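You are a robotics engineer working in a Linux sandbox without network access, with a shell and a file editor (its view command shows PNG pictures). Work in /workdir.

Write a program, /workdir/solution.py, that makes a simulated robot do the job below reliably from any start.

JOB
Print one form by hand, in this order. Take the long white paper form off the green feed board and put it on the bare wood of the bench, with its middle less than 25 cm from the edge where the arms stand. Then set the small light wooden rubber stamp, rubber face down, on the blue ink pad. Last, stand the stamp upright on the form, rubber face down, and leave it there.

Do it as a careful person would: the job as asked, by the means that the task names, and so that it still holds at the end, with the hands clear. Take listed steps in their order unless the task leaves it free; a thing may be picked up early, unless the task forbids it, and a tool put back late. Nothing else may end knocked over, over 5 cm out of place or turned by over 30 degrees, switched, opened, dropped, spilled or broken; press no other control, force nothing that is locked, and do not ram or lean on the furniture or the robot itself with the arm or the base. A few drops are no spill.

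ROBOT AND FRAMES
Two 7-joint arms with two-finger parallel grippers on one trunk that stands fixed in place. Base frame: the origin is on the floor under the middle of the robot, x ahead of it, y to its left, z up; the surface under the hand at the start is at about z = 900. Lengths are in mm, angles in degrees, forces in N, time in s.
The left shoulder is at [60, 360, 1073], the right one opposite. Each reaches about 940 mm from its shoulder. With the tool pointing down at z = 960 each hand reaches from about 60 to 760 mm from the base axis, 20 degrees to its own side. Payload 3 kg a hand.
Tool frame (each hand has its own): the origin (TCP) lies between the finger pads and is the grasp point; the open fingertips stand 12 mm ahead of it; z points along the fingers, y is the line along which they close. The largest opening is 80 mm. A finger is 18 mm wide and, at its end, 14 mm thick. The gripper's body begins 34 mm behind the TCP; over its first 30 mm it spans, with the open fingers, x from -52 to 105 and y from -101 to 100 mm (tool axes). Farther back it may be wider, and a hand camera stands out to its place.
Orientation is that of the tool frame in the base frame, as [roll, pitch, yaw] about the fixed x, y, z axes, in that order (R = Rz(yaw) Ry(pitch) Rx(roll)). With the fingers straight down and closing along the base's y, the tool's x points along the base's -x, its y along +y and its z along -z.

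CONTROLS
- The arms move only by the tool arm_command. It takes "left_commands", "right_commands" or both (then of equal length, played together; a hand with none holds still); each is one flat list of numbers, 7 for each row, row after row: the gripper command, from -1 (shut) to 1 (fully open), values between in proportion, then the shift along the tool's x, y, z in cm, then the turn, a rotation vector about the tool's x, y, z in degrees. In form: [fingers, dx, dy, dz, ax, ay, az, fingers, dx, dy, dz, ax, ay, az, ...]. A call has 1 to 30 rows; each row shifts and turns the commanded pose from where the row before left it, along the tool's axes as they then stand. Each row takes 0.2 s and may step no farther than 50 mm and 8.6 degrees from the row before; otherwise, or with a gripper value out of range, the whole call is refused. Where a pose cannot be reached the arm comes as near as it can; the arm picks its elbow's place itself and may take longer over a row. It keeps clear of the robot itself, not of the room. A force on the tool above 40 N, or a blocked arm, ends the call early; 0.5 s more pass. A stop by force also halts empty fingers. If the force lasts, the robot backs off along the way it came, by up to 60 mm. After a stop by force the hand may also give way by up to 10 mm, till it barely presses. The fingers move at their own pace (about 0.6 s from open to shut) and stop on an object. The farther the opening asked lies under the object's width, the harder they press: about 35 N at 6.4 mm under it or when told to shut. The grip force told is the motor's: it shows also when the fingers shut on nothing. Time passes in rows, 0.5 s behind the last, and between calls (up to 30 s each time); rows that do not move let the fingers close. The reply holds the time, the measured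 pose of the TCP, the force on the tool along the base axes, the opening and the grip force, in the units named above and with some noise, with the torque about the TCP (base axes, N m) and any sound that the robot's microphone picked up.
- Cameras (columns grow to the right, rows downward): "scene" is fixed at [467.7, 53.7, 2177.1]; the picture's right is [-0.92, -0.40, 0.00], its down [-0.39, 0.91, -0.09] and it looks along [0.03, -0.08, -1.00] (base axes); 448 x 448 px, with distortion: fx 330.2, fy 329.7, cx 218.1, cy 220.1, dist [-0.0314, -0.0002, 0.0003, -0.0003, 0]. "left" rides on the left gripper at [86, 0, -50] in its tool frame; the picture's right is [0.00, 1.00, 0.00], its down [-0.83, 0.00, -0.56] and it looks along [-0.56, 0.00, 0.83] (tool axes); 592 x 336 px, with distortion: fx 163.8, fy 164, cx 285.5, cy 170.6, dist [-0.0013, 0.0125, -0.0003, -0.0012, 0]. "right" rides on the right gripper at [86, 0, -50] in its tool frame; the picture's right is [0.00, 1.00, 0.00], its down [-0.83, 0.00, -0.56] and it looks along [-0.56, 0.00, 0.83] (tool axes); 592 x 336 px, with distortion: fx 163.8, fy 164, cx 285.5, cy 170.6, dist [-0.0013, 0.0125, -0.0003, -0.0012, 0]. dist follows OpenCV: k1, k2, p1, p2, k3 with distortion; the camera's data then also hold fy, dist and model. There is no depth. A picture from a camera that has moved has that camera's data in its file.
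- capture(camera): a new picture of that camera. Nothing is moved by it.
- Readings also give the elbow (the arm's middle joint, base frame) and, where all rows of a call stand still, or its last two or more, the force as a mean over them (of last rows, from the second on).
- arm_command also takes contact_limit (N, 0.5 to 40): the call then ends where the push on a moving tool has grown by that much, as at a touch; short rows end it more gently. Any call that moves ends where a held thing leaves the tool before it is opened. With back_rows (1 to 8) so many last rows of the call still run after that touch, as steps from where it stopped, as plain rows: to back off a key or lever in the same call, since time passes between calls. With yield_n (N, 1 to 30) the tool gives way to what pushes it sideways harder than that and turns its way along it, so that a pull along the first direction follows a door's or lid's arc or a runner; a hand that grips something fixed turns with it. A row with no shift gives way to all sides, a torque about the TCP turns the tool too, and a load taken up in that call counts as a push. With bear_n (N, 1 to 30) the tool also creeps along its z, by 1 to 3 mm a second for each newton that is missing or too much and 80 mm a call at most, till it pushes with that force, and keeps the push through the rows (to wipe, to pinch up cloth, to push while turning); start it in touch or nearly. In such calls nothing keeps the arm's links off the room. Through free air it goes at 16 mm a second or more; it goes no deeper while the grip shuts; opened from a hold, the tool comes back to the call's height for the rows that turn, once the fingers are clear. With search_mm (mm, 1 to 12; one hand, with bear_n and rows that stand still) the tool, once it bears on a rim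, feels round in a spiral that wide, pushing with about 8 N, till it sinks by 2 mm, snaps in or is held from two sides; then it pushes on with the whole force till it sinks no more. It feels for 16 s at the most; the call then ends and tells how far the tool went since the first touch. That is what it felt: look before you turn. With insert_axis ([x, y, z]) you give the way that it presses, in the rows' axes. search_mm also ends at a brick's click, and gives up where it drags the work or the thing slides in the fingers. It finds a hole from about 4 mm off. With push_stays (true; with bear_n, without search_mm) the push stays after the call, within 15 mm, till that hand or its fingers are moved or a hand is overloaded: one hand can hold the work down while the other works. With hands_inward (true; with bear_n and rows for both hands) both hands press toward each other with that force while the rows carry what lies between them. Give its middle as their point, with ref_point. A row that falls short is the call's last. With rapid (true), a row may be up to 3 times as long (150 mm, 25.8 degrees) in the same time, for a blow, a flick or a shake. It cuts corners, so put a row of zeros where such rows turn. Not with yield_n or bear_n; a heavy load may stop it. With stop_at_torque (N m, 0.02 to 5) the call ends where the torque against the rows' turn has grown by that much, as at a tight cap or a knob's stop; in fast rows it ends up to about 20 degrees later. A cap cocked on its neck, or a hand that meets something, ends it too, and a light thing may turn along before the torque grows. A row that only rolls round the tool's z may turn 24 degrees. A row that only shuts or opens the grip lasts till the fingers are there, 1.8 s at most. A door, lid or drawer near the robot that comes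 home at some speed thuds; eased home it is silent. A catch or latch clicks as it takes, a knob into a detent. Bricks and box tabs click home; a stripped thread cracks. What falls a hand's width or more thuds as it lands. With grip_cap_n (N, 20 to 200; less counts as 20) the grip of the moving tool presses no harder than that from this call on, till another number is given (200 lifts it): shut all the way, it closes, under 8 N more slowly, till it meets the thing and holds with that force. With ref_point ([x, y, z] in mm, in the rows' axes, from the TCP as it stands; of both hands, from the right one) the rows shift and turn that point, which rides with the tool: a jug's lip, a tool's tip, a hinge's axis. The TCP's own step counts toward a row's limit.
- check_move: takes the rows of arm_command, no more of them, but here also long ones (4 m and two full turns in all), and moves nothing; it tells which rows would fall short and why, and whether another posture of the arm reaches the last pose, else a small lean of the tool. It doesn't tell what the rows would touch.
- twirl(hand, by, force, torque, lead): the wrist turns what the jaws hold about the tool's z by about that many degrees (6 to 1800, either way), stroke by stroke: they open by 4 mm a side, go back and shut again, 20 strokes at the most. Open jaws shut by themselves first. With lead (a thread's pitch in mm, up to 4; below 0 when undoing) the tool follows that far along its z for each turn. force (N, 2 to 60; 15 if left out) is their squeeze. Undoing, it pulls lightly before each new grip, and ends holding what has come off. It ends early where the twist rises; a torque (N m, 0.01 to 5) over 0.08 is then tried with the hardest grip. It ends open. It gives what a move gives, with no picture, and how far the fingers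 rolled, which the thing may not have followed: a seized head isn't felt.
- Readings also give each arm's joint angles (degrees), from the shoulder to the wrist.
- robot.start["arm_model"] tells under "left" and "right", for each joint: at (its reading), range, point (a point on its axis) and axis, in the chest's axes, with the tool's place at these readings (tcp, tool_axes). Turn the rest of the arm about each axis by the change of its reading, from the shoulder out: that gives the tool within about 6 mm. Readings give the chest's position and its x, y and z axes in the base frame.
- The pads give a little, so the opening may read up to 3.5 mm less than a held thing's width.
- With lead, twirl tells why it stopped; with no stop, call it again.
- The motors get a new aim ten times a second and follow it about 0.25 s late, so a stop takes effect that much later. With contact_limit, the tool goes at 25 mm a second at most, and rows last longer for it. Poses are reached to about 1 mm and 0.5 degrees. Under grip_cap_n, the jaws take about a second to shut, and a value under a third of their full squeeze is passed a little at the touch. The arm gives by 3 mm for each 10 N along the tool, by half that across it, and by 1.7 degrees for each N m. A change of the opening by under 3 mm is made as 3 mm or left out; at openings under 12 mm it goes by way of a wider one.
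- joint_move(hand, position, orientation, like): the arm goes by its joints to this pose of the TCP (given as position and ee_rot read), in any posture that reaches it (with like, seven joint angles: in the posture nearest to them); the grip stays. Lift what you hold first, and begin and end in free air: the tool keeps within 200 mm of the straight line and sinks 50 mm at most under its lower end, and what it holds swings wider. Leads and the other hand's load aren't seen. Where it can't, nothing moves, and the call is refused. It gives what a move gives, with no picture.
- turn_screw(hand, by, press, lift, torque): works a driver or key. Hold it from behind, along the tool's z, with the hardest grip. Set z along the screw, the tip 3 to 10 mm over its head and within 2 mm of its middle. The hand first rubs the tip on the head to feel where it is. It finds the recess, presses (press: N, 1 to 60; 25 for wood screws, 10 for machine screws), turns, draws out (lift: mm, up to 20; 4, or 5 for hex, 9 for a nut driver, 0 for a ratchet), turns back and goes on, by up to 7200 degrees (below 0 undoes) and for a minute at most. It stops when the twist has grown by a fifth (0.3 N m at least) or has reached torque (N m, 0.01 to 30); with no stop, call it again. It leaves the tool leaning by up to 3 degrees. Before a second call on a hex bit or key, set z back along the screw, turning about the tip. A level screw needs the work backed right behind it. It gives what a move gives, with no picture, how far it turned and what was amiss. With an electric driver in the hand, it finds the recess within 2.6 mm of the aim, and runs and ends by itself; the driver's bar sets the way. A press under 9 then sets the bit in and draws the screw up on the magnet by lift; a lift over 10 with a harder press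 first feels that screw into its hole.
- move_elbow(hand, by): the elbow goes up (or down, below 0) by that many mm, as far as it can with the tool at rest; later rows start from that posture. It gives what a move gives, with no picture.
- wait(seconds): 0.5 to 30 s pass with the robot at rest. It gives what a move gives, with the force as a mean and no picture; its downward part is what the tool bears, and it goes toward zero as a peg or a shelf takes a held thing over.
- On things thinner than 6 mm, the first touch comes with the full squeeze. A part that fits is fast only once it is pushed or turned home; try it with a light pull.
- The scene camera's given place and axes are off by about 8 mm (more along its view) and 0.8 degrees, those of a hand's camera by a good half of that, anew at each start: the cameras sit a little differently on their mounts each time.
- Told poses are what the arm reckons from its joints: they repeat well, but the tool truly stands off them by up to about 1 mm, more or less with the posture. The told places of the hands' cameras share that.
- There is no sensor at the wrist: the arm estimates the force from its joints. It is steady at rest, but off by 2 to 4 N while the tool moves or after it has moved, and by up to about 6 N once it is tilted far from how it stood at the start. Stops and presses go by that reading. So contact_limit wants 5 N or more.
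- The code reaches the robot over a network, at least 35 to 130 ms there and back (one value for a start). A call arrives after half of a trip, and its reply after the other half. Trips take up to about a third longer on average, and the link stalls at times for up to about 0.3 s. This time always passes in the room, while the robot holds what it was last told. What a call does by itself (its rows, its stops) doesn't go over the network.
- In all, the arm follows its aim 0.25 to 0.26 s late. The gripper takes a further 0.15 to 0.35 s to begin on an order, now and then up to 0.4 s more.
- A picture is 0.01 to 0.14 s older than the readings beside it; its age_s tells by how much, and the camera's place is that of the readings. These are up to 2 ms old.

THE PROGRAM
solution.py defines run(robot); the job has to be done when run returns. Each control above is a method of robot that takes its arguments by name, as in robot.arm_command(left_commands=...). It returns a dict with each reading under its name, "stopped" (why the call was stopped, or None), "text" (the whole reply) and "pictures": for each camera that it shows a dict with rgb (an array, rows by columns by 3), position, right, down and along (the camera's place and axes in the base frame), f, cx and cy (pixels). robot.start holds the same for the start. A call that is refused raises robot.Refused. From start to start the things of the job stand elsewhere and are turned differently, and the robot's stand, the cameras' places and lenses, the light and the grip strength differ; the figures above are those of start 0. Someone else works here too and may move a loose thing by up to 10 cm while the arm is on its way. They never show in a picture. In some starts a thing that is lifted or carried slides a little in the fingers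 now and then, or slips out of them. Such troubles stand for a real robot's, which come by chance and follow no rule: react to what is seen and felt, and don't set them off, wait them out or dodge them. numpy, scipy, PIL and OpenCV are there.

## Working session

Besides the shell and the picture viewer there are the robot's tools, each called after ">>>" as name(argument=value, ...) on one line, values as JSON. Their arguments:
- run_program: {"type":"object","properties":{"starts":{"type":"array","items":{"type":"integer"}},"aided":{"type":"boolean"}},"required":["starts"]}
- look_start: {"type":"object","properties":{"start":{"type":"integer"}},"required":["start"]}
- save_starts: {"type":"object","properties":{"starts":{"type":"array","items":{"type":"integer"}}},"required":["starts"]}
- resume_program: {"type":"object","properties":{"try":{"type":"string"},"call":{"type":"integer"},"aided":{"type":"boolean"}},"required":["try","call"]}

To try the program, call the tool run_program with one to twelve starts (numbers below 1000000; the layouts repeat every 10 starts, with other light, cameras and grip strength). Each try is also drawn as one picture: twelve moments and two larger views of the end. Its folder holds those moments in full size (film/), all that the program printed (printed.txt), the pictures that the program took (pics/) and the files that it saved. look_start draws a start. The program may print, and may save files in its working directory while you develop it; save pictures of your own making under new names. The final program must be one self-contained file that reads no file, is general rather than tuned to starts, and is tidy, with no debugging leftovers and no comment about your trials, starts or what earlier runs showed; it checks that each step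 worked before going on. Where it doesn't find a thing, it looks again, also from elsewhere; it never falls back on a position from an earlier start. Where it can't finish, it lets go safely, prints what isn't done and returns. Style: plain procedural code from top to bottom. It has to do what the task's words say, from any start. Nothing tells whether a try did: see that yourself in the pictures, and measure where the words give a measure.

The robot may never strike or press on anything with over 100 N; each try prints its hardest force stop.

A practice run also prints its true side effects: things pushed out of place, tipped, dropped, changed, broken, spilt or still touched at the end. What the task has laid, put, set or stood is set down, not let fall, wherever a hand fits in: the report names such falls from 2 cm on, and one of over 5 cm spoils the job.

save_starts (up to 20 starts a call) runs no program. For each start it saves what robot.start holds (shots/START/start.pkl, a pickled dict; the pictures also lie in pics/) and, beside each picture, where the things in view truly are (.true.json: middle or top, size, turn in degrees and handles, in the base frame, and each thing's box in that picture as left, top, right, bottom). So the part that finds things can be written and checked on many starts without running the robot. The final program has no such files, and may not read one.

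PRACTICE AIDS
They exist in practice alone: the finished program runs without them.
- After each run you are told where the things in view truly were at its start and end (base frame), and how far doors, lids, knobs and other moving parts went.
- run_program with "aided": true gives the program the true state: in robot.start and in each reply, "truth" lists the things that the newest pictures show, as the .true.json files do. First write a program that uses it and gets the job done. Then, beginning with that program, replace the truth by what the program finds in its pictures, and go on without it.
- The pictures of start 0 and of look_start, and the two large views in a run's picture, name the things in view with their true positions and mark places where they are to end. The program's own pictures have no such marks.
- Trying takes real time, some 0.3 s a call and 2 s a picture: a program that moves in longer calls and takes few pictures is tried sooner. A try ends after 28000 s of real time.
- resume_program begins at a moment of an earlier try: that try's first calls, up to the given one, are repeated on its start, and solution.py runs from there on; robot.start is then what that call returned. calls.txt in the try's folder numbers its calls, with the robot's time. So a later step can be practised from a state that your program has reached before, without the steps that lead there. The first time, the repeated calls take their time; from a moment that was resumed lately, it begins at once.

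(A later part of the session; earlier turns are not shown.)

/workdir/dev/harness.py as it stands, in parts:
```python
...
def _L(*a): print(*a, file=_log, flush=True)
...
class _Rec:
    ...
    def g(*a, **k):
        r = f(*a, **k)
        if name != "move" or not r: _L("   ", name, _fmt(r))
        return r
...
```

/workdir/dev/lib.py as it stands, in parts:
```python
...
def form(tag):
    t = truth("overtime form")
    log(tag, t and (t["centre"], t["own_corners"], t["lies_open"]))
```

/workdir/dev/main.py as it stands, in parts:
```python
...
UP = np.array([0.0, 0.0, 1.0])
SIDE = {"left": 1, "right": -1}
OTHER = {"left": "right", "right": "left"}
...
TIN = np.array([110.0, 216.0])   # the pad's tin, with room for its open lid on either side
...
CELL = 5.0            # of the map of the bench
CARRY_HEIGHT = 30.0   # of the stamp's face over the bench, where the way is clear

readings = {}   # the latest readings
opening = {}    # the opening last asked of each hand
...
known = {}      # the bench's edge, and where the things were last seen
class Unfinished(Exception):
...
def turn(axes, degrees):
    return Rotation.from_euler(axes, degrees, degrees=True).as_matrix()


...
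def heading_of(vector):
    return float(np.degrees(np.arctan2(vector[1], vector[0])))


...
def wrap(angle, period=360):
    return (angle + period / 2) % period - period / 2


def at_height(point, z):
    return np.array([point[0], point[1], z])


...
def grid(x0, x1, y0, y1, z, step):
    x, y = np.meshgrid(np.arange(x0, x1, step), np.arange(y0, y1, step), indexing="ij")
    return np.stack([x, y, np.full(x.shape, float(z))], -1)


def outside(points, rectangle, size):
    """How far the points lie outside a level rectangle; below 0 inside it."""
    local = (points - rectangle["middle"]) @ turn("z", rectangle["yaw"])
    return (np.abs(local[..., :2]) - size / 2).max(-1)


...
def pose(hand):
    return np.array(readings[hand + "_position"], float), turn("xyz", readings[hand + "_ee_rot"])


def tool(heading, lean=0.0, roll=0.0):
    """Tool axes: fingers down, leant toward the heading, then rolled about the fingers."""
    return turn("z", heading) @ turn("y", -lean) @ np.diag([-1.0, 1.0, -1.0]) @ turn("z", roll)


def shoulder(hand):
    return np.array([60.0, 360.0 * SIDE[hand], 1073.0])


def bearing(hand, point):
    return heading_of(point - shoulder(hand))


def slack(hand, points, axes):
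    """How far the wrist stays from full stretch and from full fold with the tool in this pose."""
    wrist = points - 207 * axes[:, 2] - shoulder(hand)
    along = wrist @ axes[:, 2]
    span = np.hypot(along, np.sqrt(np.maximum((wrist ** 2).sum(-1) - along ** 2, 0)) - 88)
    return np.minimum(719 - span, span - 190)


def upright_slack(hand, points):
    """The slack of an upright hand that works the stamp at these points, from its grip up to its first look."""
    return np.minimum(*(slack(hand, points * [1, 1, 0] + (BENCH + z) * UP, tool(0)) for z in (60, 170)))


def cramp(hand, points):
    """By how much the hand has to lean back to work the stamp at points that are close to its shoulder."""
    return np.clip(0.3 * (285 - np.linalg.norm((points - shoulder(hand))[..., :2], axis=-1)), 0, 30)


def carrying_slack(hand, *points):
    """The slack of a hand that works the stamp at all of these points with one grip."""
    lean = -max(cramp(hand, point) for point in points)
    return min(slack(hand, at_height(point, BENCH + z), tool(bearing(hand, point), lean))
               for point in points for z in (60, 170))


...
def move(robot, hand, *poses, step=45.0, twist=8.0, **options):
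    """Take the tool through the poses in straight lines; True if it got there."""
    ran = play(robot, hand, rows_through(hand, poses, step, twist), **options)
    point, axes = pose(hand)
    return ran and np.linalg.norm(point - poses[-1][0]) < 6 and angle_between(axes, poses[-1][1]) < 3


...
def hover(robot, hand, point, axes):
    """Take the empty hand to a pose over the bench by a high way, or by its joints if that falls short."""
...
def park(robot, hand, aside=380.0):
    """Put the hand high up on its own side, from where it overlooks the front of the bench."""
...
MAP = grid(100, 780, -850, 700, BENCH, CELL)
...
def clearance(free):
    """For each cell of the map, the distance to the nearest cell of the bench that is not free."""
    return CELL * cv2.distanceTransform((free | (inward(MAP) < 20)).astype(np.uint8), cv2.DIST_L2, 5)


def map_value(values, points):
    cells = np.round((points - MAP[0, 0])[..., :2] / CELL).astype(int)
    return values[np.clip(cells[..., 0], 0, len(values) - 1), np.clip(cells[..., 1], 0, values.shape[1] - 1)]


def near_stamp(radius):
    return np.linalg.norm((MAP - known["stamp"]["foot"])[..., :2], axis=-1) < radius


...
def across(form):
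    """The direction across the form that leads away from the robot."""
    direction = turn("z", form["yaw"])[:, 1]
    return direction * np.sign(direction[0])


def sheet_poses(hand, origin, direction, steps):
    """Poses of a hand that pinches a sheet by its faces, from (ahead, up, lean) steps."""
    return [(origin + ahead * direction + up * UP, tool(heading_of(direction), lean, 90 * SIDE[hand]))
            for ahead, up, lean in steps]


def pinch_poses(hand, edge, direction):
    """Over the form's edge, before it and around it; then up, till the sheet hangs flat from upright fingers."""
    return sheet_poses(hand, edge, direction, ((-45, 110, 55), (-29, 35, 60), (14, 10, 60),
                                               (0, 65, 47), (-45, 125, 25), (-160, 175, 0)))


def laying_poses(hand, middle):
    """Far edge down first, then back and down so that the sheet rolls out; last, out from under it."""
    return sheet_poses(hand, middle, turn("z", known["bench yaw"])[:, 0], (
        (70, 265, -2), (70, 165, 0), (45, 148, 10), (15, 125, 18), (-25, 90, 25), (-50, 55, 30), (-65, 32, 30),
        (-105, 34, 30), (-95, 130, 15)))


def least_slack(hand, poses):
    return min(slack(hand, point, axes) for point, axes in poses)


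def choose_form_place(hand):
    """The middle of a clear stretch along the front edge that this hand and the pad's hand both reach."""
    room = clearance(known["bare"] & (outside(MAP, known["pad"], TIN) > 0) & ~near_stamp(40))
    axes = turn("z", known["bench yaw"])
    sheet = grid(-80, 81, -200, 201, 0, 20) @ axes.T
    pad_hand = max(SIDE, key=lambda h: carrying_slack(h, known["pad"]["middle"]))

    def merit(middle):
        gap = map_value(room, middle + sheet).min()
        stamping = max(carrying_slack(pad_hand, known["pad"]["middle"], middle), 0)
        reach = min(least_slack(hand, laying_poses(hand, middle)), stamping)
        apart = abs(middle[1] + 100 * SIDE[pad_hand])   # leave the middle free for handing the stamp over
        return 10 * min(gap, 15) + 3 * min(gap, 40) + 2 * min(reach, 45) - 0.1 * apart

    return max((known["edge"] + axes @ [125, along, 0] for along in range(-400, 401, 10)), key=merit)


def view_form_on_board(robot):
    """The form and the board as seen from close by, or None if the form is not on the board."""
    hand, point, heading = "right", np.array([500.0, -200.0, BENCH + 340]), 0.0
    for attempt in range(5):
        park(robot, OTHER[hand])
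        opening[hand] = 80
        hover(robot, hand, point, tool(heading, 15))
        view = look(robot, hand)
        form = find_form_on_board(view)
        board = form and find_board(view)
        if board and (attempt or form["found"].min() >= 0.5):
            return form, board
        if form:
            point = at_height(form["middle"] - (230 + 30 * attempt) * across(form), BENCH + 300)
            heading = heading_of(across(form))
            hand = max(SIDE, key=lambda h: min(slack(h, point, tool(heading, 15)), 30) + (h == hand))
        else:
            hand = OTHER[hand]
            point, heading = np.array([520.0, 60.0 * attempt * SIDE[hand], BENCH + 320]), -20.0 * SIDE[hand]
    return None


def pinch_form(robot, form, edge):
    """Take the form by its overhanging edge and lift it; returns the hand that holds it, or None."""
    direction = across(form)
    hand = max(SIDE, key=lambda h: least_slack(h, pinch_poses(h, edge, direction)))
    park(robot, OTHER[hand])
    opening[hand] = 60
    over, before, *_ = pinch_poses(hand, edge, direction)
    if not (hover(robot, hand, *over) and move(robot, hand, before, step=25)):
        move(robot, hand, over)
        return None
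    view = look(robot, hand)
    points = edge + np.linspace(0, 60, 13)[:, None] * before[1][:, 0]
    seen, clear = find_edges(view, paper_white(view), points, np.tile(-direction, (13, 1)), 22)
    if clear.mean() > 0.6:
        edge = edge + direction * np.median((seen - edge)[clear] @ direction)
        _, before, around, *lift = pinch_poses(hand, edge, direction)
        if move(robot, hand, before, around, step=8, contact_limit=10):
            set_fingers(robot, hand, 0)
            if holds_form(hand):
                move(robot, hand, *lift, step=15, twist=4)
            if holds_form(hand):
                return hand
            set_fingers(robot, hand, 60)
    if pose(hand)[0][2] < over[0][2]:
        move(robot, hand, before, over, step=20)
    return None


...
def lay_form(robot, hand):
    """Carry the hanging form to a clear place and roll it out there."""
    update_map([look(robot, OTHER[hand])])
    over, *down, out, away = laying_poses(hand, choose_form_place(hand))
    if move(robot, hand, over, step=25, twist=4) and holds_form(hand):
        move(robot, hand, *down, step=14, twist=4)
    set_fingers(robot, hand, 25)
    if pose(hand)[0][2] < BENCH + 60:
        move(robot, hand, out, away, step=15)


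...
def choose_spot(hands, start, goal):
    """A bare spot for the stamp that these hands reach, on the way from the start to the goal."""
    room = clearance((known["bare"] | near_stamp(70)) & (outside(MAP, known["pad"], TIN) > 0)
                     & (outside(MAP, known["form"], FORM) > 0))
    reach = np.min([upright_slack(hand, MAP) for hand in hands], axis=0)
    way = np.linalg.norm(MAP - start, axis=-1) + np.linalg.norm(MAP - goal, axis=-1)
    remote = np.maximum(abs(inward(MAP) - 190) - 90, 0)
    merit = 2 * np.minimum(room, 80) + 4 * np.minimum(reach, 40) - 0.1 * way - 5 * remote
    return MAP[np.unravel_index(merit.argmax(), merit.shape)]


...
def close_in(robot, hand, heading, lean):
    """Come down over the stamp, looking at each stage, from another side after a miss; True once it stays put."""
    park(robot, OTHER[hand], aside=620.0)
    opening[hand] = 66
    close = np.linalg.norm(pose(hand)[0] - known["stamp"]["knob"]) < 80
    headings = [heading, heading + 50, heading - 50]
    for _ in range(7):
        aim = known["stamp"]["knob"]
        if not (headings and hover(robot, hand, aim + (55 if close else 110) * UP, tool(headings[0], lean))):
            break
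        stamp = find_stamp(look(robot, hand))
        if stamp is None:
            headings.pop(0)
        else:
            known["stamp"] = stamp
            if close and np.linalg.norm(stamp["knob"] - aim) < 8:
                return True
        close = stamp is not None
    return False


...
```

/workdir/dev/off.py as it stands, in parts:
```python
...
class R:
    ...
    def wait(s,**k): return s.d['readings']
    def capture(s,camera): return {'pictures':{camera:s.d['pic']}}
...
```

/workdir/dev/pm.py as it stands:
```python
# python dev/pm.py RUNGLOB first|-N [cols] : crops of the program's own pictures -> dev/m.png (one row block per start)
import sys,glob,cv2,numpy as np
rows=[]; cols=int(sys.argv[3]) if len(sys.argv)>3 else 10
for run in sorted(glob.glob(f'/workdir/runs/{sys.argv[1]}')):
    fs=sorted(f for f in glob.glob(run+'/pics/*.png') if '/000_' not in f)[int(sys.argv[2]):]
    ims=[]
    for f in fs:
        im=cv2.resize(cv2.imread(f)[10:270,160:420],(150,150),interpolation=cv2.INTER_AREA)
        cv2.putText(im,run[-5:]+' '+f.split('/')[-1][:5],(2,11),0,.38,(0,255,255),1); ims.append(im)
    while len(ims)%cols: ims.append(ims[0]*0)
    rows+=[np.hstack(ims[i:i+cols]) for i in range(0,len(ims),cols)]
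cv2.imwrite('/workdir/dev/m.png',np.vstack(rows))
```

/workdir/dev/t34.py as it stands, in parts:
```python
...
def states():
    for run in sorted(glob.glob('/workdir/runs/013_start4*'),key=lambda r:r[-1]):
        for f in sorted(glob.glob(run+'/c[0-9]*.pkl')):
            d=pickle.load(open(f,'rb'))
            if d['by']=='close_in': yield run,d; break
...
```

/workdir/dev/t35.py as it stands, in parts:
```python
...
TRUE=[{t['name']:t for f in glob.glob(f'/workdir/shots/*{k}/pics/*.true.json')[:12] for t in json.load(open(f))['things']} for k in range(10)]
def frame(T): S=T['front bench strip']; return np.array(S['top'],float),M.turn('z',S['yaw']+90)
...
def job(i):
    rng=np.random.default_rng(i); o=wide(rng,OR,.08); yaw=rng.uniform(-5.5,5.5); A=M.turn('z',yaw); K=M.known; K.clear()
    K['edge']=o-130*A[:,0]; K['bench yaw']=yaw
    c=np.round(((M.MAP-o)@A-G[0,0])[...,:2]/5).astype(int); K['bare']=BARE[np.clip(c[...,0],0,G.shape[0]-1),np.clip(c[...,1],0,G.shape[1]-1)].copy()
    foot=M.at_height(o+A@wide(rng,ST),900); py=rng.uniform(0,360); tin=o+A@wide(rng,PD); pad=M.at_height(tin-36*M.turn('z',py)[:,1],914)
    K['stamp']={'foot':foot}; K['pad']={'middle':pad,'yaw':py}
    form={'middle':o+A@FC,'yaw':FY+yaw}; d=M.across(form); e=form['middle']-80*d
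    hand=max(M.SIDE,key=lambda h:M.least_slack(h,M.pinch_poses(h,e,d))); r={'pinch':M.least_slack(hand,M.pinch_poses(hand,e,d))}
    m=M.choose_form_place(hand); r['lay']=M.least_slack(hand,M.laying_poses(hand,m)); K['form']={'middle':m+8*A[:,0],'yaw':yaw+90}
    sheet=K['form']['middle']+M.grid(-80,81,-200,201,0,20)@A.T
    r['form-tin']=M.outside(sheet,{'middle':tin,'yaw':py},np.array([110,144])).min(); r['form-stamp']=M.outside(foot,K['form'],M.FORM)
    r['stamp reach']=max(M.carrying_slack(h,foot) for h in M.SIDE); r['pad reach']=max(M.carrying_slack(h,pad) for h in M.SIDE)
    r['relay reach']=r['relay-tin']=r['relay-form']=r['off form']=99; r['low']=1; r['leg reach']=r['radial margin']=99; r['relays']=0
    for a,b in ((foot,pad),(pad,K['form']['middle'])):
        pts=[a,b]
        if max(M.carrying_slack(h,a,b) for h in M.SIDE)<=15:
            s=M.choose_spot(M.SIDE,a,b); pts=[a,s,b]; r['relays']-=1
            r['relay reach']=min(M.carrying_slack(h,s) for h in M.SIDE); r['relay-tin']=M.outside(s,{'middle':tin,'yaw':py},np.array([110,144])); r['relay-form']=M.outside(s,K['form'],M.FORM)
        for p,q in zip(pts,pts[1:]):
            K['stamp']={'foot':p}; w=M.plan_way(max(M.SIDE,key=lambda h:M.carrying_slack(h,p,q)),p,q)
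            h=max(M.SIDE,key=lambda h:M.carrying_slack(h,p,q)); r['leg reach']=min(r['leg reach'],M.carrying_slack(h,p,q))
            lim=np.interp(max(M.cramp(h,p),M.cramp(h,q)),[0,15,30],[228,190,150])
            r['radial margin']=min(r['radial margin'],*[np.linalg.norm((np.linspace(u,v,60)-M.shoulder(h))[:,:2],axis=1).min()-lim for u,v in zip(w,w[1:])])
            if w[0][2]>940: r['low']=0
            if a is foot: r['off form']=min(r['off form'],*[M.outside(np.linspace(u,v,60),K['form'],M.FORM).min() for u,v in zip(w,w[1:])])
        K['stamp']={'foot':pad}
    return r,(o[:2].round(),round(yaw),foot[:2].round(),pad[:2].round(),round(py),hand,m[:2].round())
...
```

```bash
cd /workdir && python - <<'E'
p='dev/main.py'; s=open(p).read()
def rep(a,b):
    global s
    assert s.count(a)==1,(s.count(a),a); s=s.replace(a,b)
a=s.index('def pinch_poses'); b=s.index('def laying_poses')
s=s[:a]+'''def pinch_poses(hand, edge, direction):
    """Over the form's edge, before it and around it."""
    return sheet_poses(hand, edge, direction, ((-45, 110, 55), (-29, 35, 60), (14, 10, 60)))


def lifting_poses(hand, edge, direction):
    """Up, till the sheet hangs flat from upright fingers; drawn toward the shoulder where the arm is too short."""
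    inwards = -turn("z", bearing(hand, edge))[:, 0]
    return [(point + 1.1 * max(20 - slack(hand, point, axes), 0) * inwards, axes)
            for point, axes in sheet_poses(hand, edge, direction, ((0, 65, 47), (-45, 125, 25), (-160, 175, 0)))]


'''+s[b:]
a=s.index('def choose_form_place'); b=s.index('def view_form_on_board')
s=s[:a]+'''def choose_form_place(hand):
    """The middle of a clear stretch of the front edge that this hand and the pad's hand both reach, and its merit."""
    room = clearance(known["bare"] & (outside(MAP, known["pad"], TIN) > 0) & ~near_stamp(40))
    axes, pad = turn("z", known["bench yaw"]), known["pad"]["middle"]
    sheet = grid(-80, 81, -200, 201, 0, 20) @ axes.T
    pad_hand = max(SIDE, key=lambda h: carrying_slack(h, pad))
    places = []
    for along in range(-400, 401, 10):
        middle = known["edge"] + axes @ [125, along, 0]
        gap = map_value(room, middle + sheet).min()
        reach = least_slack(hand, laying_poses(hand, middle))
        stamping = np.clip(carrying_slack(pad_hand, pad, middle), 0, 35)
        apart = abs(middle[1] + 100 * SIDE[pad_hand])   # leave the middle free for handing the stamp over
        places.append((middle, 10 * (min(gap, 15) + min(reach, 15)) + 3 * min(gap, 40) + min(reach, 70)
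                       + 0.5 * stamping - 0.1 * apart))
    return max(places, key=lambda place: place[1])


def choose_form_hand(edge, direction):
    """The hand that best reaches both the form's edge and a clear place for the form."""
    reach = {hand: least_slack(hand, pinch_poses(hand, edge, direction)) for hand in SIDE}
    return max(SIDE, key=lambda hand: choose_form_place(hand)[1] + 10 * min(reach[hand], 10) + min(reach[hand], 100))


'''+s[b:]
rep('''    hand = max(SIDE, key=lambda h: least_slack(h, pinch_poses(h, edge, direction)))
''','''    hand = choose_form_hand(edge, direction)
''')
rep('''    over, before, *_ = pinch_poses''','''    over, before, _ = pinch_poses''')
rep('''        _, before, around, *lift = pinch_poses''','''        _, before, around = pinch_poses''')
rep('''move(robot, hand, *lift, step=15''','''move(robot, hand, *lifting_poses(hand, edge, direction), step=15''')
rep('''    over, *down, out, away = laying_poses(hand, choose_form_place(hand))
''','''    park(robot, OTHER[hand], FAR_ASIDE)
    over, *down, out, away = laying_poses(hand, choose_form_place(hand)[0])
''')
s=s.replace('aside=620.0','FAR_ASIDE')
rep('''CARRY_HEIGHT = 30.0   # of the stamp's face over the bench, where the way is clear
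''','''CARRY_HEIGHT = 30.0   # of the stamp's face over the bench, where the way is clear
FAR_ASIDE = 620.0     # where a hand waits while the other may come over to its side
''')
open(p,'w').write(s)
t=open('dev/t35.py').read()
t=t.replace("hand=max(M.SIDE,key=lambda h:M.least_slack(h,M.pinch_poses(h,e,d)))","hand=M.choose_form_hand(e,d)").replace("M.choose_form_place(hand);","M.choose_form_place(hand)[0];")
open('dev/t35.py','w').write(t)
E
awk 'length>120 {print FILENAME": "FNR": "length}' dev/main.py; cd dev; cat > t37.py <<'E'
from t35 import *
for run,d in t34.states():
    M.known.clear(); M.known.update(d['known']); K=M.known; K['bare']=K['bare']|(M.outside(M.MAP,K['form'],M.FORM)<15)
    o,A=frame(TRUE[int(run[-1])]); form={'middle':o+A@FC,'yaw':FY+M.heading_of(A[:,0])}; dd=M.across(form); e=form['middle']-80*dd
    h=M.choose_form_hand(e,dd); print(run[-1],h,M.choose_form_place(h)[0].round(),'was',K['form']['middle'].round())
print(TRUE[0]['front bench strip']); print(TRUE[9]['ink pad'])
E
python t37.py; time OMP_NUM_THREADS=1 python t35.py
```

```text
0 right [333. 102. 900.] was [350.  35. 900.]
1 right [367. 105. 900.] was [374. 104. 900.]
2 right [317. 101. 900.] was [324. 103. 900.]
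3 right [374. 103. 900.] was [388.  34. 900.]
4 left [362.  17. 900.] was [368.  18. 900.]
5 right [372.  96. 900.] was [381. 100. 900.]
6 right [312.  95. 900.] was [325. 101. 900.]
7 right [383. 100. 900.] was [392. 101. 900.]
8 right [289. 103. 900.] was [296. 104. 900.]
9 left [344.  -2. 900.] was [353.  10. 900.]
{'name': 'front bench strip', 'top': [347.0, -44.0, 900.0], 'size': [1120.0, 240.0], 'yaw': -85.0}
{'name': 'ink pad', 'centre': [392.0, -301.0, 908.0], 'size': [110.0, 144.0, 16.0], 'yaw': -93.0, 'tilt': 0, 'foot_top_z': [900.0, 916.0]}
stamp [158. 148.  39.] [256. 480.  39.] tin [ -37. -508.    8.] [ 111. -224.    8.] origin [ 292. -111.  900.] [388. 120. 900.]
pinch        [ -1.   8.  31.  77. 112.] 690 [389. 128.] -3 [562. 218.] [ 423. -204.] 204 right [385. 158.]
lay          [  5.  17.  43.  74. 127.] 170 [372. 127.] 5 [493. 659.] [ 479. -201.] 20 left [368. 117.]
form-tin     [-54.  27.  32.  45. 120.] 531 [377. 120.] 3 [549. 403.] [ 422. -120.] 307 left [377.  40.]
form-stamp   [ 61.  62.  73. 101. 144.] 115 [363.  32.] 4 [497. 190.] [ 389. -329.] 148 left [358.  32.]
stamp reach  [ 90. 116. 142. 175. 209.] 871 [286.  88.] 5 [406. 422.] [ 299. -196.] 73 right [277. 137.]
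pad reach    [ 21.  29.  33.  48. 100.] 209 [316.  27.] -5 [516. 428.] [ 204. -382.] 256 left [301. -82.]
relay reach  [39. 40. 42. 83. 99.] 585 [316. 134.] 4 [476. 545.] [ 420. -318.] 8 left [318.  34.]
relay-tin    [57. 70. 81. 99. 99.] 901 [365. 122.] 4 [571. 308.] [ 407. -416.] 13 left [365.  41.]
relay-form   [54. 57. 64. 78. 99.] 736 [360. -41.] 4 [536. 254.] [ 487. -407.] 33 right [345.  98.]
off form     [-78.   6.   7.  15.  17.] 588 [396. 137.] -5 [683. 343.] [ 380. -126.] 219 left [ 372. -102.]
low          [1. 1. 1. 1. 1.] 0 [355. -57.] -5 [647. 410.] [ 346. -261.] 263 right [360.  43.]
leg reach    [-9. 16. 26. 40. 66.] 715 [314. -90.] -3 [478. 200.] [ 226. -494.] 208 right [312. -30.]
radial margin [25. 38. 46. 61. 99.] 679 [324. -91.] -4 [520. 323.] [ 208. -454.] 294 right [333.  98.]
relays       [-1. -1. -1. -1.  0.] 1 [341. 125.] 5 [500. 421.] [ 454. -379.] 147 left [344.  35.]
real	2m0.650s
user	3m56.476s
sys	0m0.423s
```

```bash
cd /workdir && python - <<'E'
p='dev/main.py'; s=open(p).read()
def rep(a,b):
    global s
    assert s.count(a)==1,(s.count(a),a); s=s.replace(a,b)
rep('''[upright_slack(hand, MAP) for hand in hands]''','''[upright_slack(hand, MAP) - 3 * cramp(hand, goal) for hand in hands]''')
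open(p,'w').write(s)
t=open('dev/t35.py').read()
t+='''    for k,lim in (('form-tin',10),('leg reach',15),('pinch',5),('lay',10)): print(k,'<',lim,sum(r[0][k]<lim for r in R_))
'''
open('dev/t35.py','w').write(t)
E
cd dev; OMP_NUM_THREADS=1 python t35.py; cd ..; cat > dev/test_near.py <<'E'


def _test(robot):
    """First shift the pad's tin by hand to another place, then run the job."""
    readings.update(robot.start); opening.update(left=80, right=80)
    for h in SIDE: known[h + " posture"] = list(readings[h + "_joint angles"])
    homes = {h: pose(h) for h in SIDE}
    park(robot, "left"); park(robot, "right"); h = "right"
    def T():
        robot.wait(seconds=0.5)
        return {t["name"]: t for t in robot.r.capture(camera="right")["truth"]}
    t = T(); pad = np.array(t["stamp pad"]["top"])
    goal = min(_GOALS, key=lambda g: np.linalg.norm(pad[:2] - g[0]))[1]
    d = at_height(goal, 914) - pad
    yaw = t["stamp pad"]["yaw"]; c = np.array(t["ink pad"]["centre"]); A = turn("z", yaw)
    # push with the open fingers, square on to one side, then to the other
    for k, half in sorted(((0, 55), (1, 72)), key=lambda e: -abs(A[1, e[0]])):
        t = T(); c = np.array(t["ink pad"]["centre"]); A = turn("z", t["ink pad"]["yaw"]); d = at_height(goal, 914) - t["stamp pad"]["top"]
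        s = d @ A[:, k]; u = A[:, k] * np.sign(s)
        if abs(s) < 12: continue
        a, b = at_height(c - u * (half + 22), 917), at_height(c + u * (abs(s) - half - 9), 917)
        hd = bearing(h, b) + wrap(heading_of(u) - bearing(h, b), 180)
        ax = tool(hd, -float(max(cramp(h, a), cramp(h, b))) if abs(wrap(hd - bearing(h, b))) < 45 else 0); opening[h] = 62
        hover(robot, h, a + 70 * UP, ax); move(robot, h, (a, ax), step=12); move(robot, h, (b, ax), step=10)
        move(robot, h, (pose(h)[0] - 8 * u + 90 * UP, ax)); park(robot, h)
    t = T(); print("PAD NOW", t["stamp pad"], "radial", round(np.linalg.norm((t["stamp pad"]["top"] - shoulder(h))[:2])))
    for h in SIDE: hover(robot, h, *homes[h])
    robot.start = dict(readings); _L("MAIN")
    _main(robot)
_main = run
_MORE = ["choose_form_hand", "hover", "still_there"]
_GOALS = [((356, -299), (356, -130)), ((374, -403), (374, -170)), ((324, -573), (245, -575)), ((337, -511), (275, -390)), ((419, -529), (250, -400))]
E
cat dev/main.py dev/test_near.py dev/harness.py > solution.py
```

```text
stamp [158. 148.  39.] [256. 480.  39.] tin [ -37. -508.    8.] [ 111. -224.    8.] origin [ 292. -111.  900.] [388. 120. 900.]
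pinch        [ -1.   8.  31.  77. 112.] 690 [389. 128.] -3 [562. 218.] [ 423. -204.] 204 right [385. 158.]
lay          [  5.  17.  43.  74. 127.] 170 [372. 127.] 5 [493. 659.] [ 479. -201.] 20 left [368. 117.]
form-tin     [-54.  27.  32.  45. 120.] 531 [377. 120.] 3 [549. 403.] [ 422. -120.] 307 left [377.  40.]
form-stamp   [ 61.  62.  73. 101. 144.] 115 [363.  32.] 4 [497. 190.] [ 389. -329.] 148 left [358.  32.]
stamp reach  [ 90. 116. 142. 175. 209.] 871 [286.  88.] 5 [406. 422.] [ 299. -196.] 73 right [277. 137.]
pad reach    [ 21.  29.  33.  48. 100.] 209 [316.  27.] -5 [516. 428.] [ 204. -382.] 256 left [301. -82.]
relay reach  [39. 40. 42. 86. 99.] 585 [316. 134.] 4 [476. 545.] [ 420. -318.] 8 left [318.  34.]
relay-tin    [57. 70. 81. 99. 99.] 901 [365. 122.] 4 [571. 308.] [ 407. -416.] 13 left [365.  41.]
relay-form   [54. 57. 64. 77. 99.] 736 [360. -41.] 4 [536. 254.] [ 487. -407.] 33 right [345.  98.]
off form     [-78.   6.   7.  15.  17.] 588 [396. 137.] -5 [683. 343.] [ 380. -126.] 219 left [ 372. -102.]
low          [1. 1. 1. 1. 1.] 0 [355. -57.] -5 [647. 410.] [ 346. -261.] 263 right [360.  43.]
leg reach    [15. 19. 28. 40. 66.] 989 [340. -28.] 4 [527. 242.] [ 398. -564.] 313 right [326. 101.]
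radial margin [25. 38. 46. 61. 99.] 679 [324. -91.] -4 [520. 323.] [ 208. -454.] 294 right [333.  98.]
relays       [-1. -1. -1. -1.  0.] 1 [341. 125.] 5 [500. 421.] [ 454. -379.] 147 left [344.  35.]
form-tin < 10 4
leg reach < 15 0
pinch < 5 7
lay < 10 1
```

>>> run_program(starts=[9,4,8,2,6], aided=true)

```text
start 9: the program crashed; ended at 22 s after 13 calls; force stops 0; side effects: stamp pad was pushed out of place; picture: runs/024_start9/film.png
truly, at the start (base frame, mm): overtime form middle [859.0, 9.0, 985.0], its own corners [[894.0, 220.0, 964.0], [689.0, -122.0, 986.0], [827.0, -203.0, 987.0], [1030.0, 141.0, 986.0]], 100% lying open; front bench strip top [350.0, 120.0, 900.0], turned -92.0 degrees; rubber stamp middle [591.0, 438.0, 939.0], turned -47.0 degrees; stamp pad top [356.0, -299.0, 914.0], turned -93.0 degrees; rag middle [683.0, 238.0, 919.0], its own corners [[697.0, 245.0, 900.0], [774.0, 193.0, 920.0], [742.0, 243.0, 958.0], [576.0, 288.0, 900.0]], 26% lying open; rag middle [724.0, 347.0, 913.0], its own corners [[729.0, 364.0, 901.0], [714.0, 266.0, 900.0], [715.0, 377.0, 922.0], [757.0, 455.0, 900.0]], 26% lying open; feed board middle [878.0, -118.0, 975.0], turned to -0.0 degrees (shut 0.0, open 35.0); rag middle [600.0, 111.0, 918.0], its own corners [[604.0, 112.0, 900.0], [646.0, 159.0, 914.0], [611.0, 156.0, 918.0], [495.0, 106.0, 903.0]], 20% lying open; numbering head middle [752.0, 138.0, 912.0], turned -104.0 degrees; numbering head plunger middle [765.0, 135.0, 920.0], slid to -0.0 (shut 0.0, open 2.0); plastic spacer middle [779.0, 189.0, 903.0], turned -59.0 degrees; bolt middle [804.0, 177.0, 906.0], turned -92.0 degrees; brass plug middle [787.0, 144.0, 903.0], turned -72.0 degrees; press switch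 middle [852.0, -500.0, 978.0], turned to 0.0 degrees (shut 0.0, open 90.0); wash dish middle [665.0, -518.0, 919.0], turned -92.0 degrees; ink pad middle [392.0, -301.0, 908.0], turned -93.0 degrees
truly, at the end (base frame, mm): overtime form middle [859.0, 9.0, 985.0], its own corners [[894.0, 220.0, 964.0], [689.0, -122.0, 986.0], [827.0, -203.0, 987.0], [1030.0, 141.0, 986.0]], 100% lying open; front bench strip top [350.0, 120.0, 900.0], turned -92.0 degrees; rubber stamp middle [591.0, 438.0, 939.0], turned -47.0 degrees; stamp pad top [364.0, -129.0, 914.0], turned -93.0 degrees
truly, parts that move: feed board turns from 0 (shut) to 35 (open) degrees: -0 at the start, -0 to -0 on the way, -0 at the end; numbering head plunger slides from 0 (shut) to 2 (open) mm: -0 at the start, -0 to -0 on the way, -0 at the end; press switch turns from 0 (shut) to 90 (open) degrees: 0 at the start, 0 to 0 on the way, 0 at the end
Traceback (most recent call last):
  File "solution.py", line 1270, in run
    _run(_Rec(robot))
    ~~~~^^^^^^^^^^^^^
  File "solution.py", line 1214, in _test
    t = T(); c = np.array(t["ink pad"]["centre"]); A = turn("z", t["ink pad"]["yaw"]); d = at_height(goal, 914) - t["stamp pad"]["top"]
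                          ~^^^^^^^^^^^
KeyError: 'ink pad'

start 4: the program ran to its end; ended at 198 s after 114 calls; force stops 0; side effects: stamp pad was pushed out of place; picture: runs/024_start4/film.png
truly, at the start (base frame, mm): overtime form middle [876.0, -39.0, 985.0], its own corners [[905.0, 172.0, 964.0], [709.0, -175.0, 986.0], [849.0, -253.0, 987.0], [1042.0, 97.0, 986.0]], 100% lying open; front bench strip top [363.0, 58.0, 900.0], turned -91.0 degrees; rubber stamp middle [524.0, 203.0, 939.0], turned 45.0 degrees; stamp pad top [374.0, -403.0, 914.0], turned 105.0 degrees; rag middle [693.0, 185.0, 919.0], its own corners [[707.0, 192.0, 900.0], [785.0, 142.0, 920.0], [751.0, 191.0, 958.0], [585.0, 232.0, 900.0]], 26% lying open; rag middle [731.0, 295.0, 913.0], its own corners [[735.0, 312.0, 901.0], [724.0, 214.0, 900.0], [721.0, 324.0, 922.0], [761.0, 404.0, 900.0]], 26% lying open; rag middle [613.0, 55.0, 918.0], its own corners [[617.0, 57.0, 900.0], [658.0, 105.0, 914.0], [623.0, 101.0, 918.0], [509.0, 48.0, 903.0]], 20% lying open; plastic spacer middle [790.0, 138.0, 903.0], turned -57.0 degrees; numbering head middle [765.0, 87.0, 912.0], turned -103.0 degrees; brass plug middle [800.0, 94.0, 903.0], turned -71.0 degrees; tape roll middle [858.0, 135.0, 909.0], turned -91.0 degrees; small spanner middle [833.0, 84.0, 905.0], turned -81.0 degrees; lead spacer middle [833.0, 84.0, 902.0], turned -41.0 degrees; ink pad middle [340.0, -413.0, 908.0], turned 105.0 degrees; bottle cap middle [896.0, 140.0, 907.0], turned -91.0 degrees; packing board middle [749.0, 0.0, 902.0], its own corners [[703.0, 48.0, 900.0], [695.0, -37.0, 900.0], [794.0, -47.0, 900.0], [803.0, 38.0, 900.0]], 100% lying open
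truly, at the end (base frame, mm): overtime form middle [369.0, 151.0, 900.0], its own corners [[290.0, 352.0, 900.0], [288.0, -48.0, 900.0], [448.0, -49.0, 900.0], [450.0, 351.0, 900.0]], 100% lying open; front bench strip top [363.0, 58.0, 900.0], turned -91.0 degrees; rubber stamp middle [369.0, 153.0, 939.0], turned -93.0 degrees; stamp pad top [372.0, -172.0, 914.0], turned 105.0 degrees
truly, parts that move: feed board turns from 0 (shut) to 35 (open) degrees: -0 at the start, -0 to -0 on the way, -0 at the end; numbering head plunger slides from 0 (shut) to 2 (open) mm: -0 at the start, -0 to -0 on the way, -0 at the end
PAD NOW {'name': 'stamp pad', 'top': [372.0, -172.0, 914.0], 'size': [96.0, 58.0], 'yaw': 105.0} radial 364
The form lies on the bench with the inked stamp standing on it.

start 8: the program ran to its end; ended at 221 s after 134 calls; force stops 0; side effects: stamp pad was pushed out of place; picture: runs/024_start8/film.png
truly, at the start (base frame, mm): overtime form middle [806.0, -197.0, 985.0], its own corners [[830.0, 15.0, 964.0], [642.0, -337.0, 986.0], [784.0, -411.0, 987.0], [970.0, -57.0, 986.0]], 100% lying open; front bench strip top [292.0, -111.0, 900.0], turned -89.0 degrees; rubber stamp middle [538.0, 258.0, 939.0], turned 56.0 degrees; stamp pad top [324.0, -573.0, 914.0], turned 123.0 degrees; rag middle [619.0, 23.0, 919.0], its own corners [[632.0, 31.0, 900.0], [712.0, -17.0, 920.0], [677.0, 31.0, 958.0], [509.0, 68.0, 900.0]], 26% lying open; rag middle [654.0, 134.0, 913.0], its own corners [[658.0, 151.0, 901.0], [648.0, 52.0, 900.0], [644.0, 163.0, 922.0], [681.0, 243.0, 900.0]], 26% lying open; feed board middle [831.0, -323.0, 975.0], turned to -0.0 degrees (shut 0.0, open 35.0); ink pad middle [294.0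, -592.0, 908.0], turned 123.0 degrees; rag middle [542.0, -109.0, 918.0], its own corners [[546.0, -107.0, 900.0], [585.0, -58.0, 914.0], [551.0, -63.0, 918.0], [437.0, -118.0, 903.0]], 20% lying open; packing board middle [678.0, -160.0, 902.0], its own corners [[632.0, -114.0, 900.0], [625.0, -198.0, 900.0], [725.0, -206.0, 900.0], [731.0, -122.0, 900.0]], 100% lying open; plastic spacer middle [716.0, -21.0, 903.0], turned -56.0 degrees; numbering head middle [693.0, -74.0, 912.0], turned -101.0 degrees
truly, at the end (base frame, mm): overtime form middle [299.0, 96.0, 900.0], its own corners [[217.0, 295.0, 900.0], [222.0, -105.0, 900.0], [382.0, -103.0, 900.0], [377.0, 297.0, 900.0]], 100% lying open; front bench strip top [292.0, -111.0, 900.0], turned -89.0 degrees; rubber stamp middle [300.0, 93.0, 939.0], turned 91.0 degrees; stamp pad top [245.0, -575.0, 914.0], turned 123.0 degrees; ink pad middle [215.0, -594.0, 908.0], turned 123.0 degrees
truly, parts that move: feed board turns from 0 (shut) to 35 (open) degrees: -0 at the start, -0 to -0 on the way, -0 at the end; numbering head plunger slides from 0 (shut) to 2 (open) mm: -0 at the start, -0 to -0 on the way, -0 at the end
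PAD NOW {'name': 'stamp pad', 'top': [245.0, -575.0, 914.0], 'size': [96.0, 58.0], 'yaw': 123.0} radial 284
The form lies on the bench with the inked stamp standing on it.

start 2: the program ran to its end; ended at 214 s after 132 calls; force stops 0; side effects: stamp pad was pushed out of place; picture: runs/024_start2/film.png
truly, at the start (base frame, mm): overtime form middle [838.0, -139.0, 985.0], its own corners [[858.0, 73.0, 964.0], [677.0, -282.0, 986.0], [820.0, -354.0, 987.0], [999.0, 4.0, 986.0]], 100% lying open; front bench strip top [322.0, -63.0, 900.0], turned -88.0 degrees; rubber stamp middle [561.0, 426.0, 939.0], turned 136.0 degrees; stamp pad top [337.0, -511.0, 914.0], turned 94.0 degrees; feed board middle [865.0, -265.0, 975.0], turned to -0.0 degrees (shut 0.0, open 35.0); rag middle [680.0, 188.0, 913.0], its own corners [[683.0, 206.0, 901.0], [676.0, 107.0, 900.0], [669.0, 217.0, 922.0], [705.0, 299.0, 900.0]], 26% lying open; rag middle [647.0, 77.0, 919.0], its own corners [[660.0, 85.0, 900.0], [740.0, 39.0, 920.0], [704.0, 86.0, 958.0], [536.0, 120.0, 900.0]], 26% lying open; ink pad middle [301.0, -514.0, 908.0], turned 94.0 degrees; wash dish middle [680.0, -678.0, 919.0], turned -88.0 degrees; packing board middle [710.0, -105.0, 902.0], its own corners [[662.0, -59.0, 900.0], [657.0, -144.0, 900.0], [757.0, -150.0, 900.0], [762.0, -65.0, 900.0]], 100% lying open; rag middle [572.0, -56.0, 918.0], its own corners [[576.0, -54.0, 900.0], [615.0, -4.0, 914.0], [580.0, -10.0, 918.0], [468.0, -67.0, 903.0]], 20% lying open; press switch middle [865.0, -648.0, 978.0], turned to 0.0 degrees (shut 0.0, open 90.0); plastic spacer middle [745.0, 35.0, 903.0], turned -55.0 degrees; numbering head plunger middle [736.0, -20.0, 920.0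], slid to -0.0 (shut 0.0, open 2.0); numbering head middle [722.0, -18.0, 912.0], turned -100.0 degrees; bolt middle [771.0, 24.0, 906.0], turned -88.0 degrees
truly, at the end (base frame, mm): overtime form middle [324.0, 103.0, 900.0], its own corners [[240.0, 301.0, 900.0], [249.0, -98.0, 900.0], [409.0, -95.0, 900.0], [400.0, 305.0, 900.0]], 100% lying open; front bench strip top [322.0, -63.0, 900.0], turned -88.0 degrees; rubber stamp middle [322.0, 102.0, 939.0], turned 88.0 degrees; stamp pad top [273.0, -392.0, 914.0], turned 94.0 degrees; ink pad middle [237.0, -394.0, 908.0], turned 94.0 degrees
truly, parts that move: feed board turns from 0 (shut) to 35 (open) degrees: -0 at the start, -0 to -0 on the way, -0 at the end; press switch turns from 0 (shut) to 90 (open) degrees: 0 at the start, 0 to 0 on the way, 0 at the end; numbering head plunger slides from 0 (shut) to 2 (open) mm: -0 at the start, -0 to -0 on the way, -0 at the end
PAD NOW {'name': 'stamp pad', 'top': [273.0, -392.0, 914.0], 'size': [96.0, 58.0], 'yaw': 94.0} radial 215
The form lies on the bench with the inked stamp standing on it.

start 6: the program ran to its end; ended at 220 s after 132 calls; force stops 0; side effects: stamp pad was pushed out of place; picture: runs/024_start6/film.png
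truly, at the start (base frame, mm): overtime form middle [829.0, -195.0, 985.0], its own corners [[852.0, 17.0, 964.0], [665.0, -335.0, 986.0], [807.0, -409.0, 987.0], [992.0, -55.0, 986.0]], 100% lying open; front bench strip top [314.0, -110.0, 900.0], turned -89.0 degrees; rubber stamp middle [515.0, 161.0, 939.0], turned 118.0 degrees; stamp pad top [419.0, -529.0, 914.0], turned 139.0 degrees; rag middle [676.0, 135.0, 913.0], its own corners [[680.0, 153.0, 901.0], [671.0, 54.0, 900.0], [665.0, 164.0, 922.0], [703.0, 245.0, 900.0]], 26% lying open; rag middle [641.0, 24.0, 919.0], its own corners [[654.0, 32.0, 900.0], [734.0, -16.0, 920.0], [699.0, 33.0, 958.0], [531.0, 69.0, 900.0]], 26% lying open; ink pad middle [395.0, -556.0, 908.0], turned 139.0 degrees; feed board middle [854.0, -322.0, 975.0], turned to -0.0 degrees (shut 0.0, open 35.0); rag middle [564.0, -107.0, 918.0], its own corners [[568.0, -105.0, 900.0], [608.0, -57.0, 914.0], [573.0, -61.0, 918.0], [460.0, -117.0, 903.0]], 20% lying open; packing board middle [701.0, -158.0, 902.0], its own corners [[654.0, -112.0, 900.0], [648.0, -197.0, 900.0], [747.0, -205.0, 900.0], [754.0, -120.0, 900.0]], 100% lying open; plastic spacer middle [739.0, -20.0, 903.0], turned -56.0 degrees; numbering head plunger middle [728.0, -75.0, 920.0], slid to -0.0 (shut 0.0, open 2.0); numbering head middle [715.0, -72.0, 912.0], turned -101.0 degrees; brass plug middle [749.0, -64.0, 903.0], turned -69.0 degrees; tape roll middle [807.0, -21.0, 909.0], turned -89.0 degrees; small spanner middle [783.0, -73.0, 905.0], turned -79.0 degrees
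truly, at the end (base frame, mm): overtime form middle [320.0, 98.0, 900.0], its own corners [[238.0, 297.0, 900.0], [242.0, -103.0, 900.0], [402.0, -101.0, 900.0], [398.0, 299.0, 900.0]], 100% lying open; front bench strip top [314.0, -110.0, 900.0], turned -89.0 degrees; rubber stamp middle [321.0, 98.0, 939.0], turned 85.0 degrees; stamp pad top [254.0, -390.0, 914.0], turned 139.0 degrees; ink pad middle [230.0, -417.0, 908.0], turned 139.0 degrees
truly, parts that move: feed board turns from 0 (shut) to 35 (open) degrees: -0 at the start, -0 to -0 on the way, -0 at the end; numbering head plunger slides from 0 (shut) to 2 (open) mm: -0 at the start, -0 to -0 on the way, -0 at the end; press switch turns from 0 (shut) to 90 (open) degrees: 0 at the start, 0 to 0 on the way, 0 at the end
PAD NOW {'name': 'stamp pad', 'top': [254.0, -390.0, 914.0], 'size': [96.0, 58.0], 'yaw': 139.0} radial 196
The form lies on the bench with the inked stamp standing on it.
```

```bash
cd /workdir && cp dev/main.py dev/main_v8.py; python dev/ev.py 024 300; for s in 4 8 2 6; do echo "== $s"; sed -n '/MAIN/,$p' runs/024_start$s/log.txt | grep -E "False|None|choose_form|check_grip|pick_stamp|short" | cut -c1-170; done; python dev/pm.py '024_start[2468]' -10 10
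```

```text
2 (128) 
4 (110) 
6 (128) 
8 (130) 86:joint
9 (9) 
== 4
    choose_form_place ([361.1, -103.2, 900.0], 237.18)
    choose_form_place ([363.3, 146.8, 900.0], 482.82)
    choose_form_hand right
    choose_form_place ([363.3, 146.8, 900.0], 482.82)
    pick_stamp ([0.8, -0.0, 58.3], [yaw155 tilt180])
    check_grip ([0.8, -0.0, 58.3], [yaw155 tilt180])
    move False
    pick_stamp ([-0.5, 0.1, 58.3], [yaw32 tilt180])
    check_grip ([-0.5, 0.1, 58.3], [yaw32 tilt180])
    move False
== 8
    find_pad None
    choose_form_place ([292.8, 15.1, 900.0], 495.76)
    choose_form_place ([291.4, 95.1, 900.0], 503.76)
    choose_form_hand right
    choose_form_place ([291.4, 95.1, 900.0], 503.76)
    find_pad None
    pick_stamp ([-0.9, -0.1, 58.5], [yaw112 tilt180])
    check_grip ([-0.9, -0.1, 58.5], [yaw112 tilt180])
    move False
    move False
    pick_stamp ([0.2, 0.0, 57.7], [yaw13 tilt180])
    check_grip ([0.2, 0.0, 57.7], [yaw13 tilt180])
    move False
    pick_stamp ([0.6, -0.2, 58.0], [yaw-9 tilt180])
    check_grip ([0.6, -0.2, 58.0], [yaw-9 tilt180])
    move False
== 2
    find_pad None
    choose_form_place ([319.5, 21.2, 900.0], 499.62)
    choose_form_place ([316.7, 101.1, 900.0], 507.39)
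    choose_form_hand right
    choose_form_place ([316.7, 101.1, 900.0], 507.39)
    find_pad None
    pick_stamp ([-0.7, 0.1, 57.9], [yaw52 tilt180])
    check_grip ([-0.7, 0.1, 57.9], [yaw52 tilt180])
    move False
    pick_stamp ([-19.7, 0.1, 54.1], [yaw87 tilt159])
    check_grip ([-19.7, 0.1, 54.1], [yaw87 tilt159])
    move False
    pick_stamp ([-20.1, -0.4, 55.1], [yaw84 tilt159])
    check_grip ([-20.1, -0.4, 55.1], [yaw84 tilt159])
    move False
== 6
    find_pad None
    choose_form_place ([313.8, 15.5, 900.0], 499.05)
    choose_form_place ([312.4, 95.5, 900.0], 507.05)
    choose_form_hand right
    choose_form_place ([312.4, 95.5, 900.0], 507.05)
    find_pad None
    pick_stamp ([-0.2, -0.0, 58.4], [yaw37 tilt180])
    check_grip ([-0.2, -0.0, 58.4], [yaw37 tilt180])
    move False
    pick_stamp ([-25.7, 0.2, 52.1], [yaw-150 tilt153])
    check_grip ([-25.7, 0.2, 52.1], [yaw-150 tilt153])
    move False
    pick_stamp ([-25.2, -0.0, 52.4], [yaw22 tilt153])
    check_grip ([-25.2, -0.0, 52.4], [yaw22 tilt153])
    move False
```

View /workdir/dev/m.png

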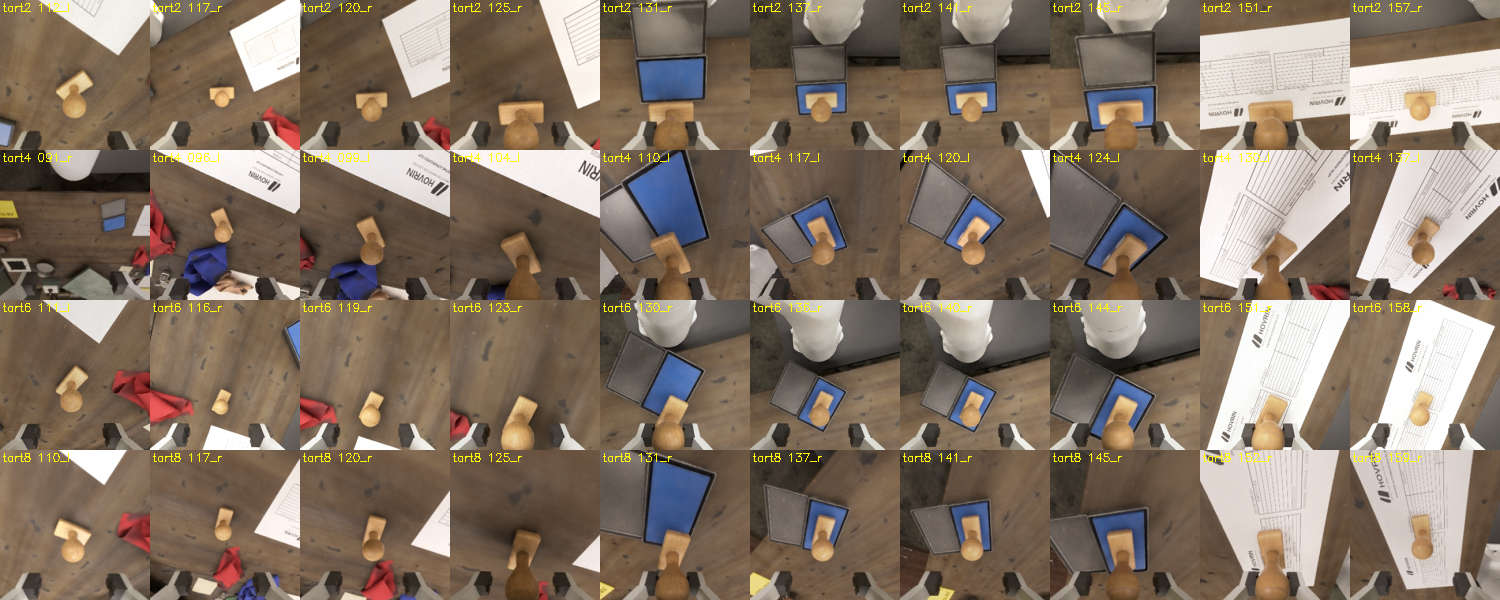

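```bash
cd /workdir && grep -B7 -A4 "^86 joint" runs/024_start8/log.txt | cut -c1-260; grep -l " joint " runs/0[012]*/log.txt | xargs grep -c "^[0-9]* joint"; grep -B4 -A8 "pinch_form" runs/024_start4/log.txt | cut -c1-200
```

```text
81 arm_c left t 143.1 [379.7, -188.9, 958.2] w 65.6 q [43, 23, 18, 106, -9, 53, 6] 
82 arm_c left t 144.3 [380.1, -188.5, 1016.2] w 65.6 q [43, 19, 19, 103, -7, 60, 5] 
    carry_stamp True
84 capture left < form [299.0, 96.0, 900.0]  1.0> <stamp [380.0, -191.0, 939.0] 6.0 0> <p pad [245.0, -575.0, 914.0] 123.0 >
    find_stamp {foot=[380.5, -191.2, 900.0] axes=[yaw5 tilt0] match=0.95 visible=1.00 rank=1.23}
85 arm_c left t 151.0 [265.1, 620.3, 1295.7] w 79.6 q [10, -51, -33, 118, -26, 106, -20] 
    move False
86 joint left t 151.9 [269.4, 620.7, 1300.0] w 79.6 q [9, -50, -32, 118, -25, 106, -20] 
87 arm_c left t 152.7 [269.9, 619.3, 1299.8] w 79.6 q [9, -50, -32, 118, -25, 106, -20] 
    hover True
88 arm_c right t 156.3 [380.0, -190.9, 1071.4] w 66.0 q [10, -34, 16, 150, 10, 64, 0] 
    hover True
runs/019_start5097/log.txt:1
runs/023_start8/log.txt:0
runs/024_start8/log.txt:1
48 capture right < form [876.0, -39.0, 985.0]  1.0> <stamp [524.0, 203.0, 939.0] 45.0 0> <p pad [372.0, -172.0, 914.0] 105.0 >
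49 arm_c right t 98.4 [812.1, -7.8, 996.1] w 60.1 q [-109, -70, 114, 76, 4, 32, -18] 
50 arm_c right t 100.0 [812.1, -8.0, 996.1] w 1.5 q [-109, -69, 114, 76, 4, 32, -18] 
51 arm_c right t 104.4 [642.2, 65.9, 1160.7] w 1.3 q [-121, -41, 139, 54, 25, 93, -36] 
    pinch_form right
53 capture left < form [635.0, 73.0, 1078.0]  0.22> <stamp [524.0, 203.0, 939.0] 45.0 0> <p pad [372.0, -172.0, 914.0] 105.0 >
54 arm_c left t 107.8 [270.0, 619.9, 1299.6] w 80.1 q [2, -47, -30, 118, -22, 104, -24] 
    hover True
    choose_form_place ([363.3, 146.8, 900.0], 482.82)
55 arm_c right t 110.3 [433.2, 145.5, 1164.9] w 1.3 q [-92, -16, 139, 87, 12, 82, -43] 
56 arm_c right t 115.7 [296.6, 148.4, 932.7] w 1.3 q [-62, -16, 131, 131, -30, 32, 7] 
57 arm_c right t 117.1 [296.5, 148.4, 932.7] w 25.3 q [-62, -16, 131, 130, -30, 33, 7] 
58 arm_c right t 119.7 [268.6, 147.5, 1030.2] w 25.3 q [-57, -1, 128, 126, -18, 50, -8] 
```

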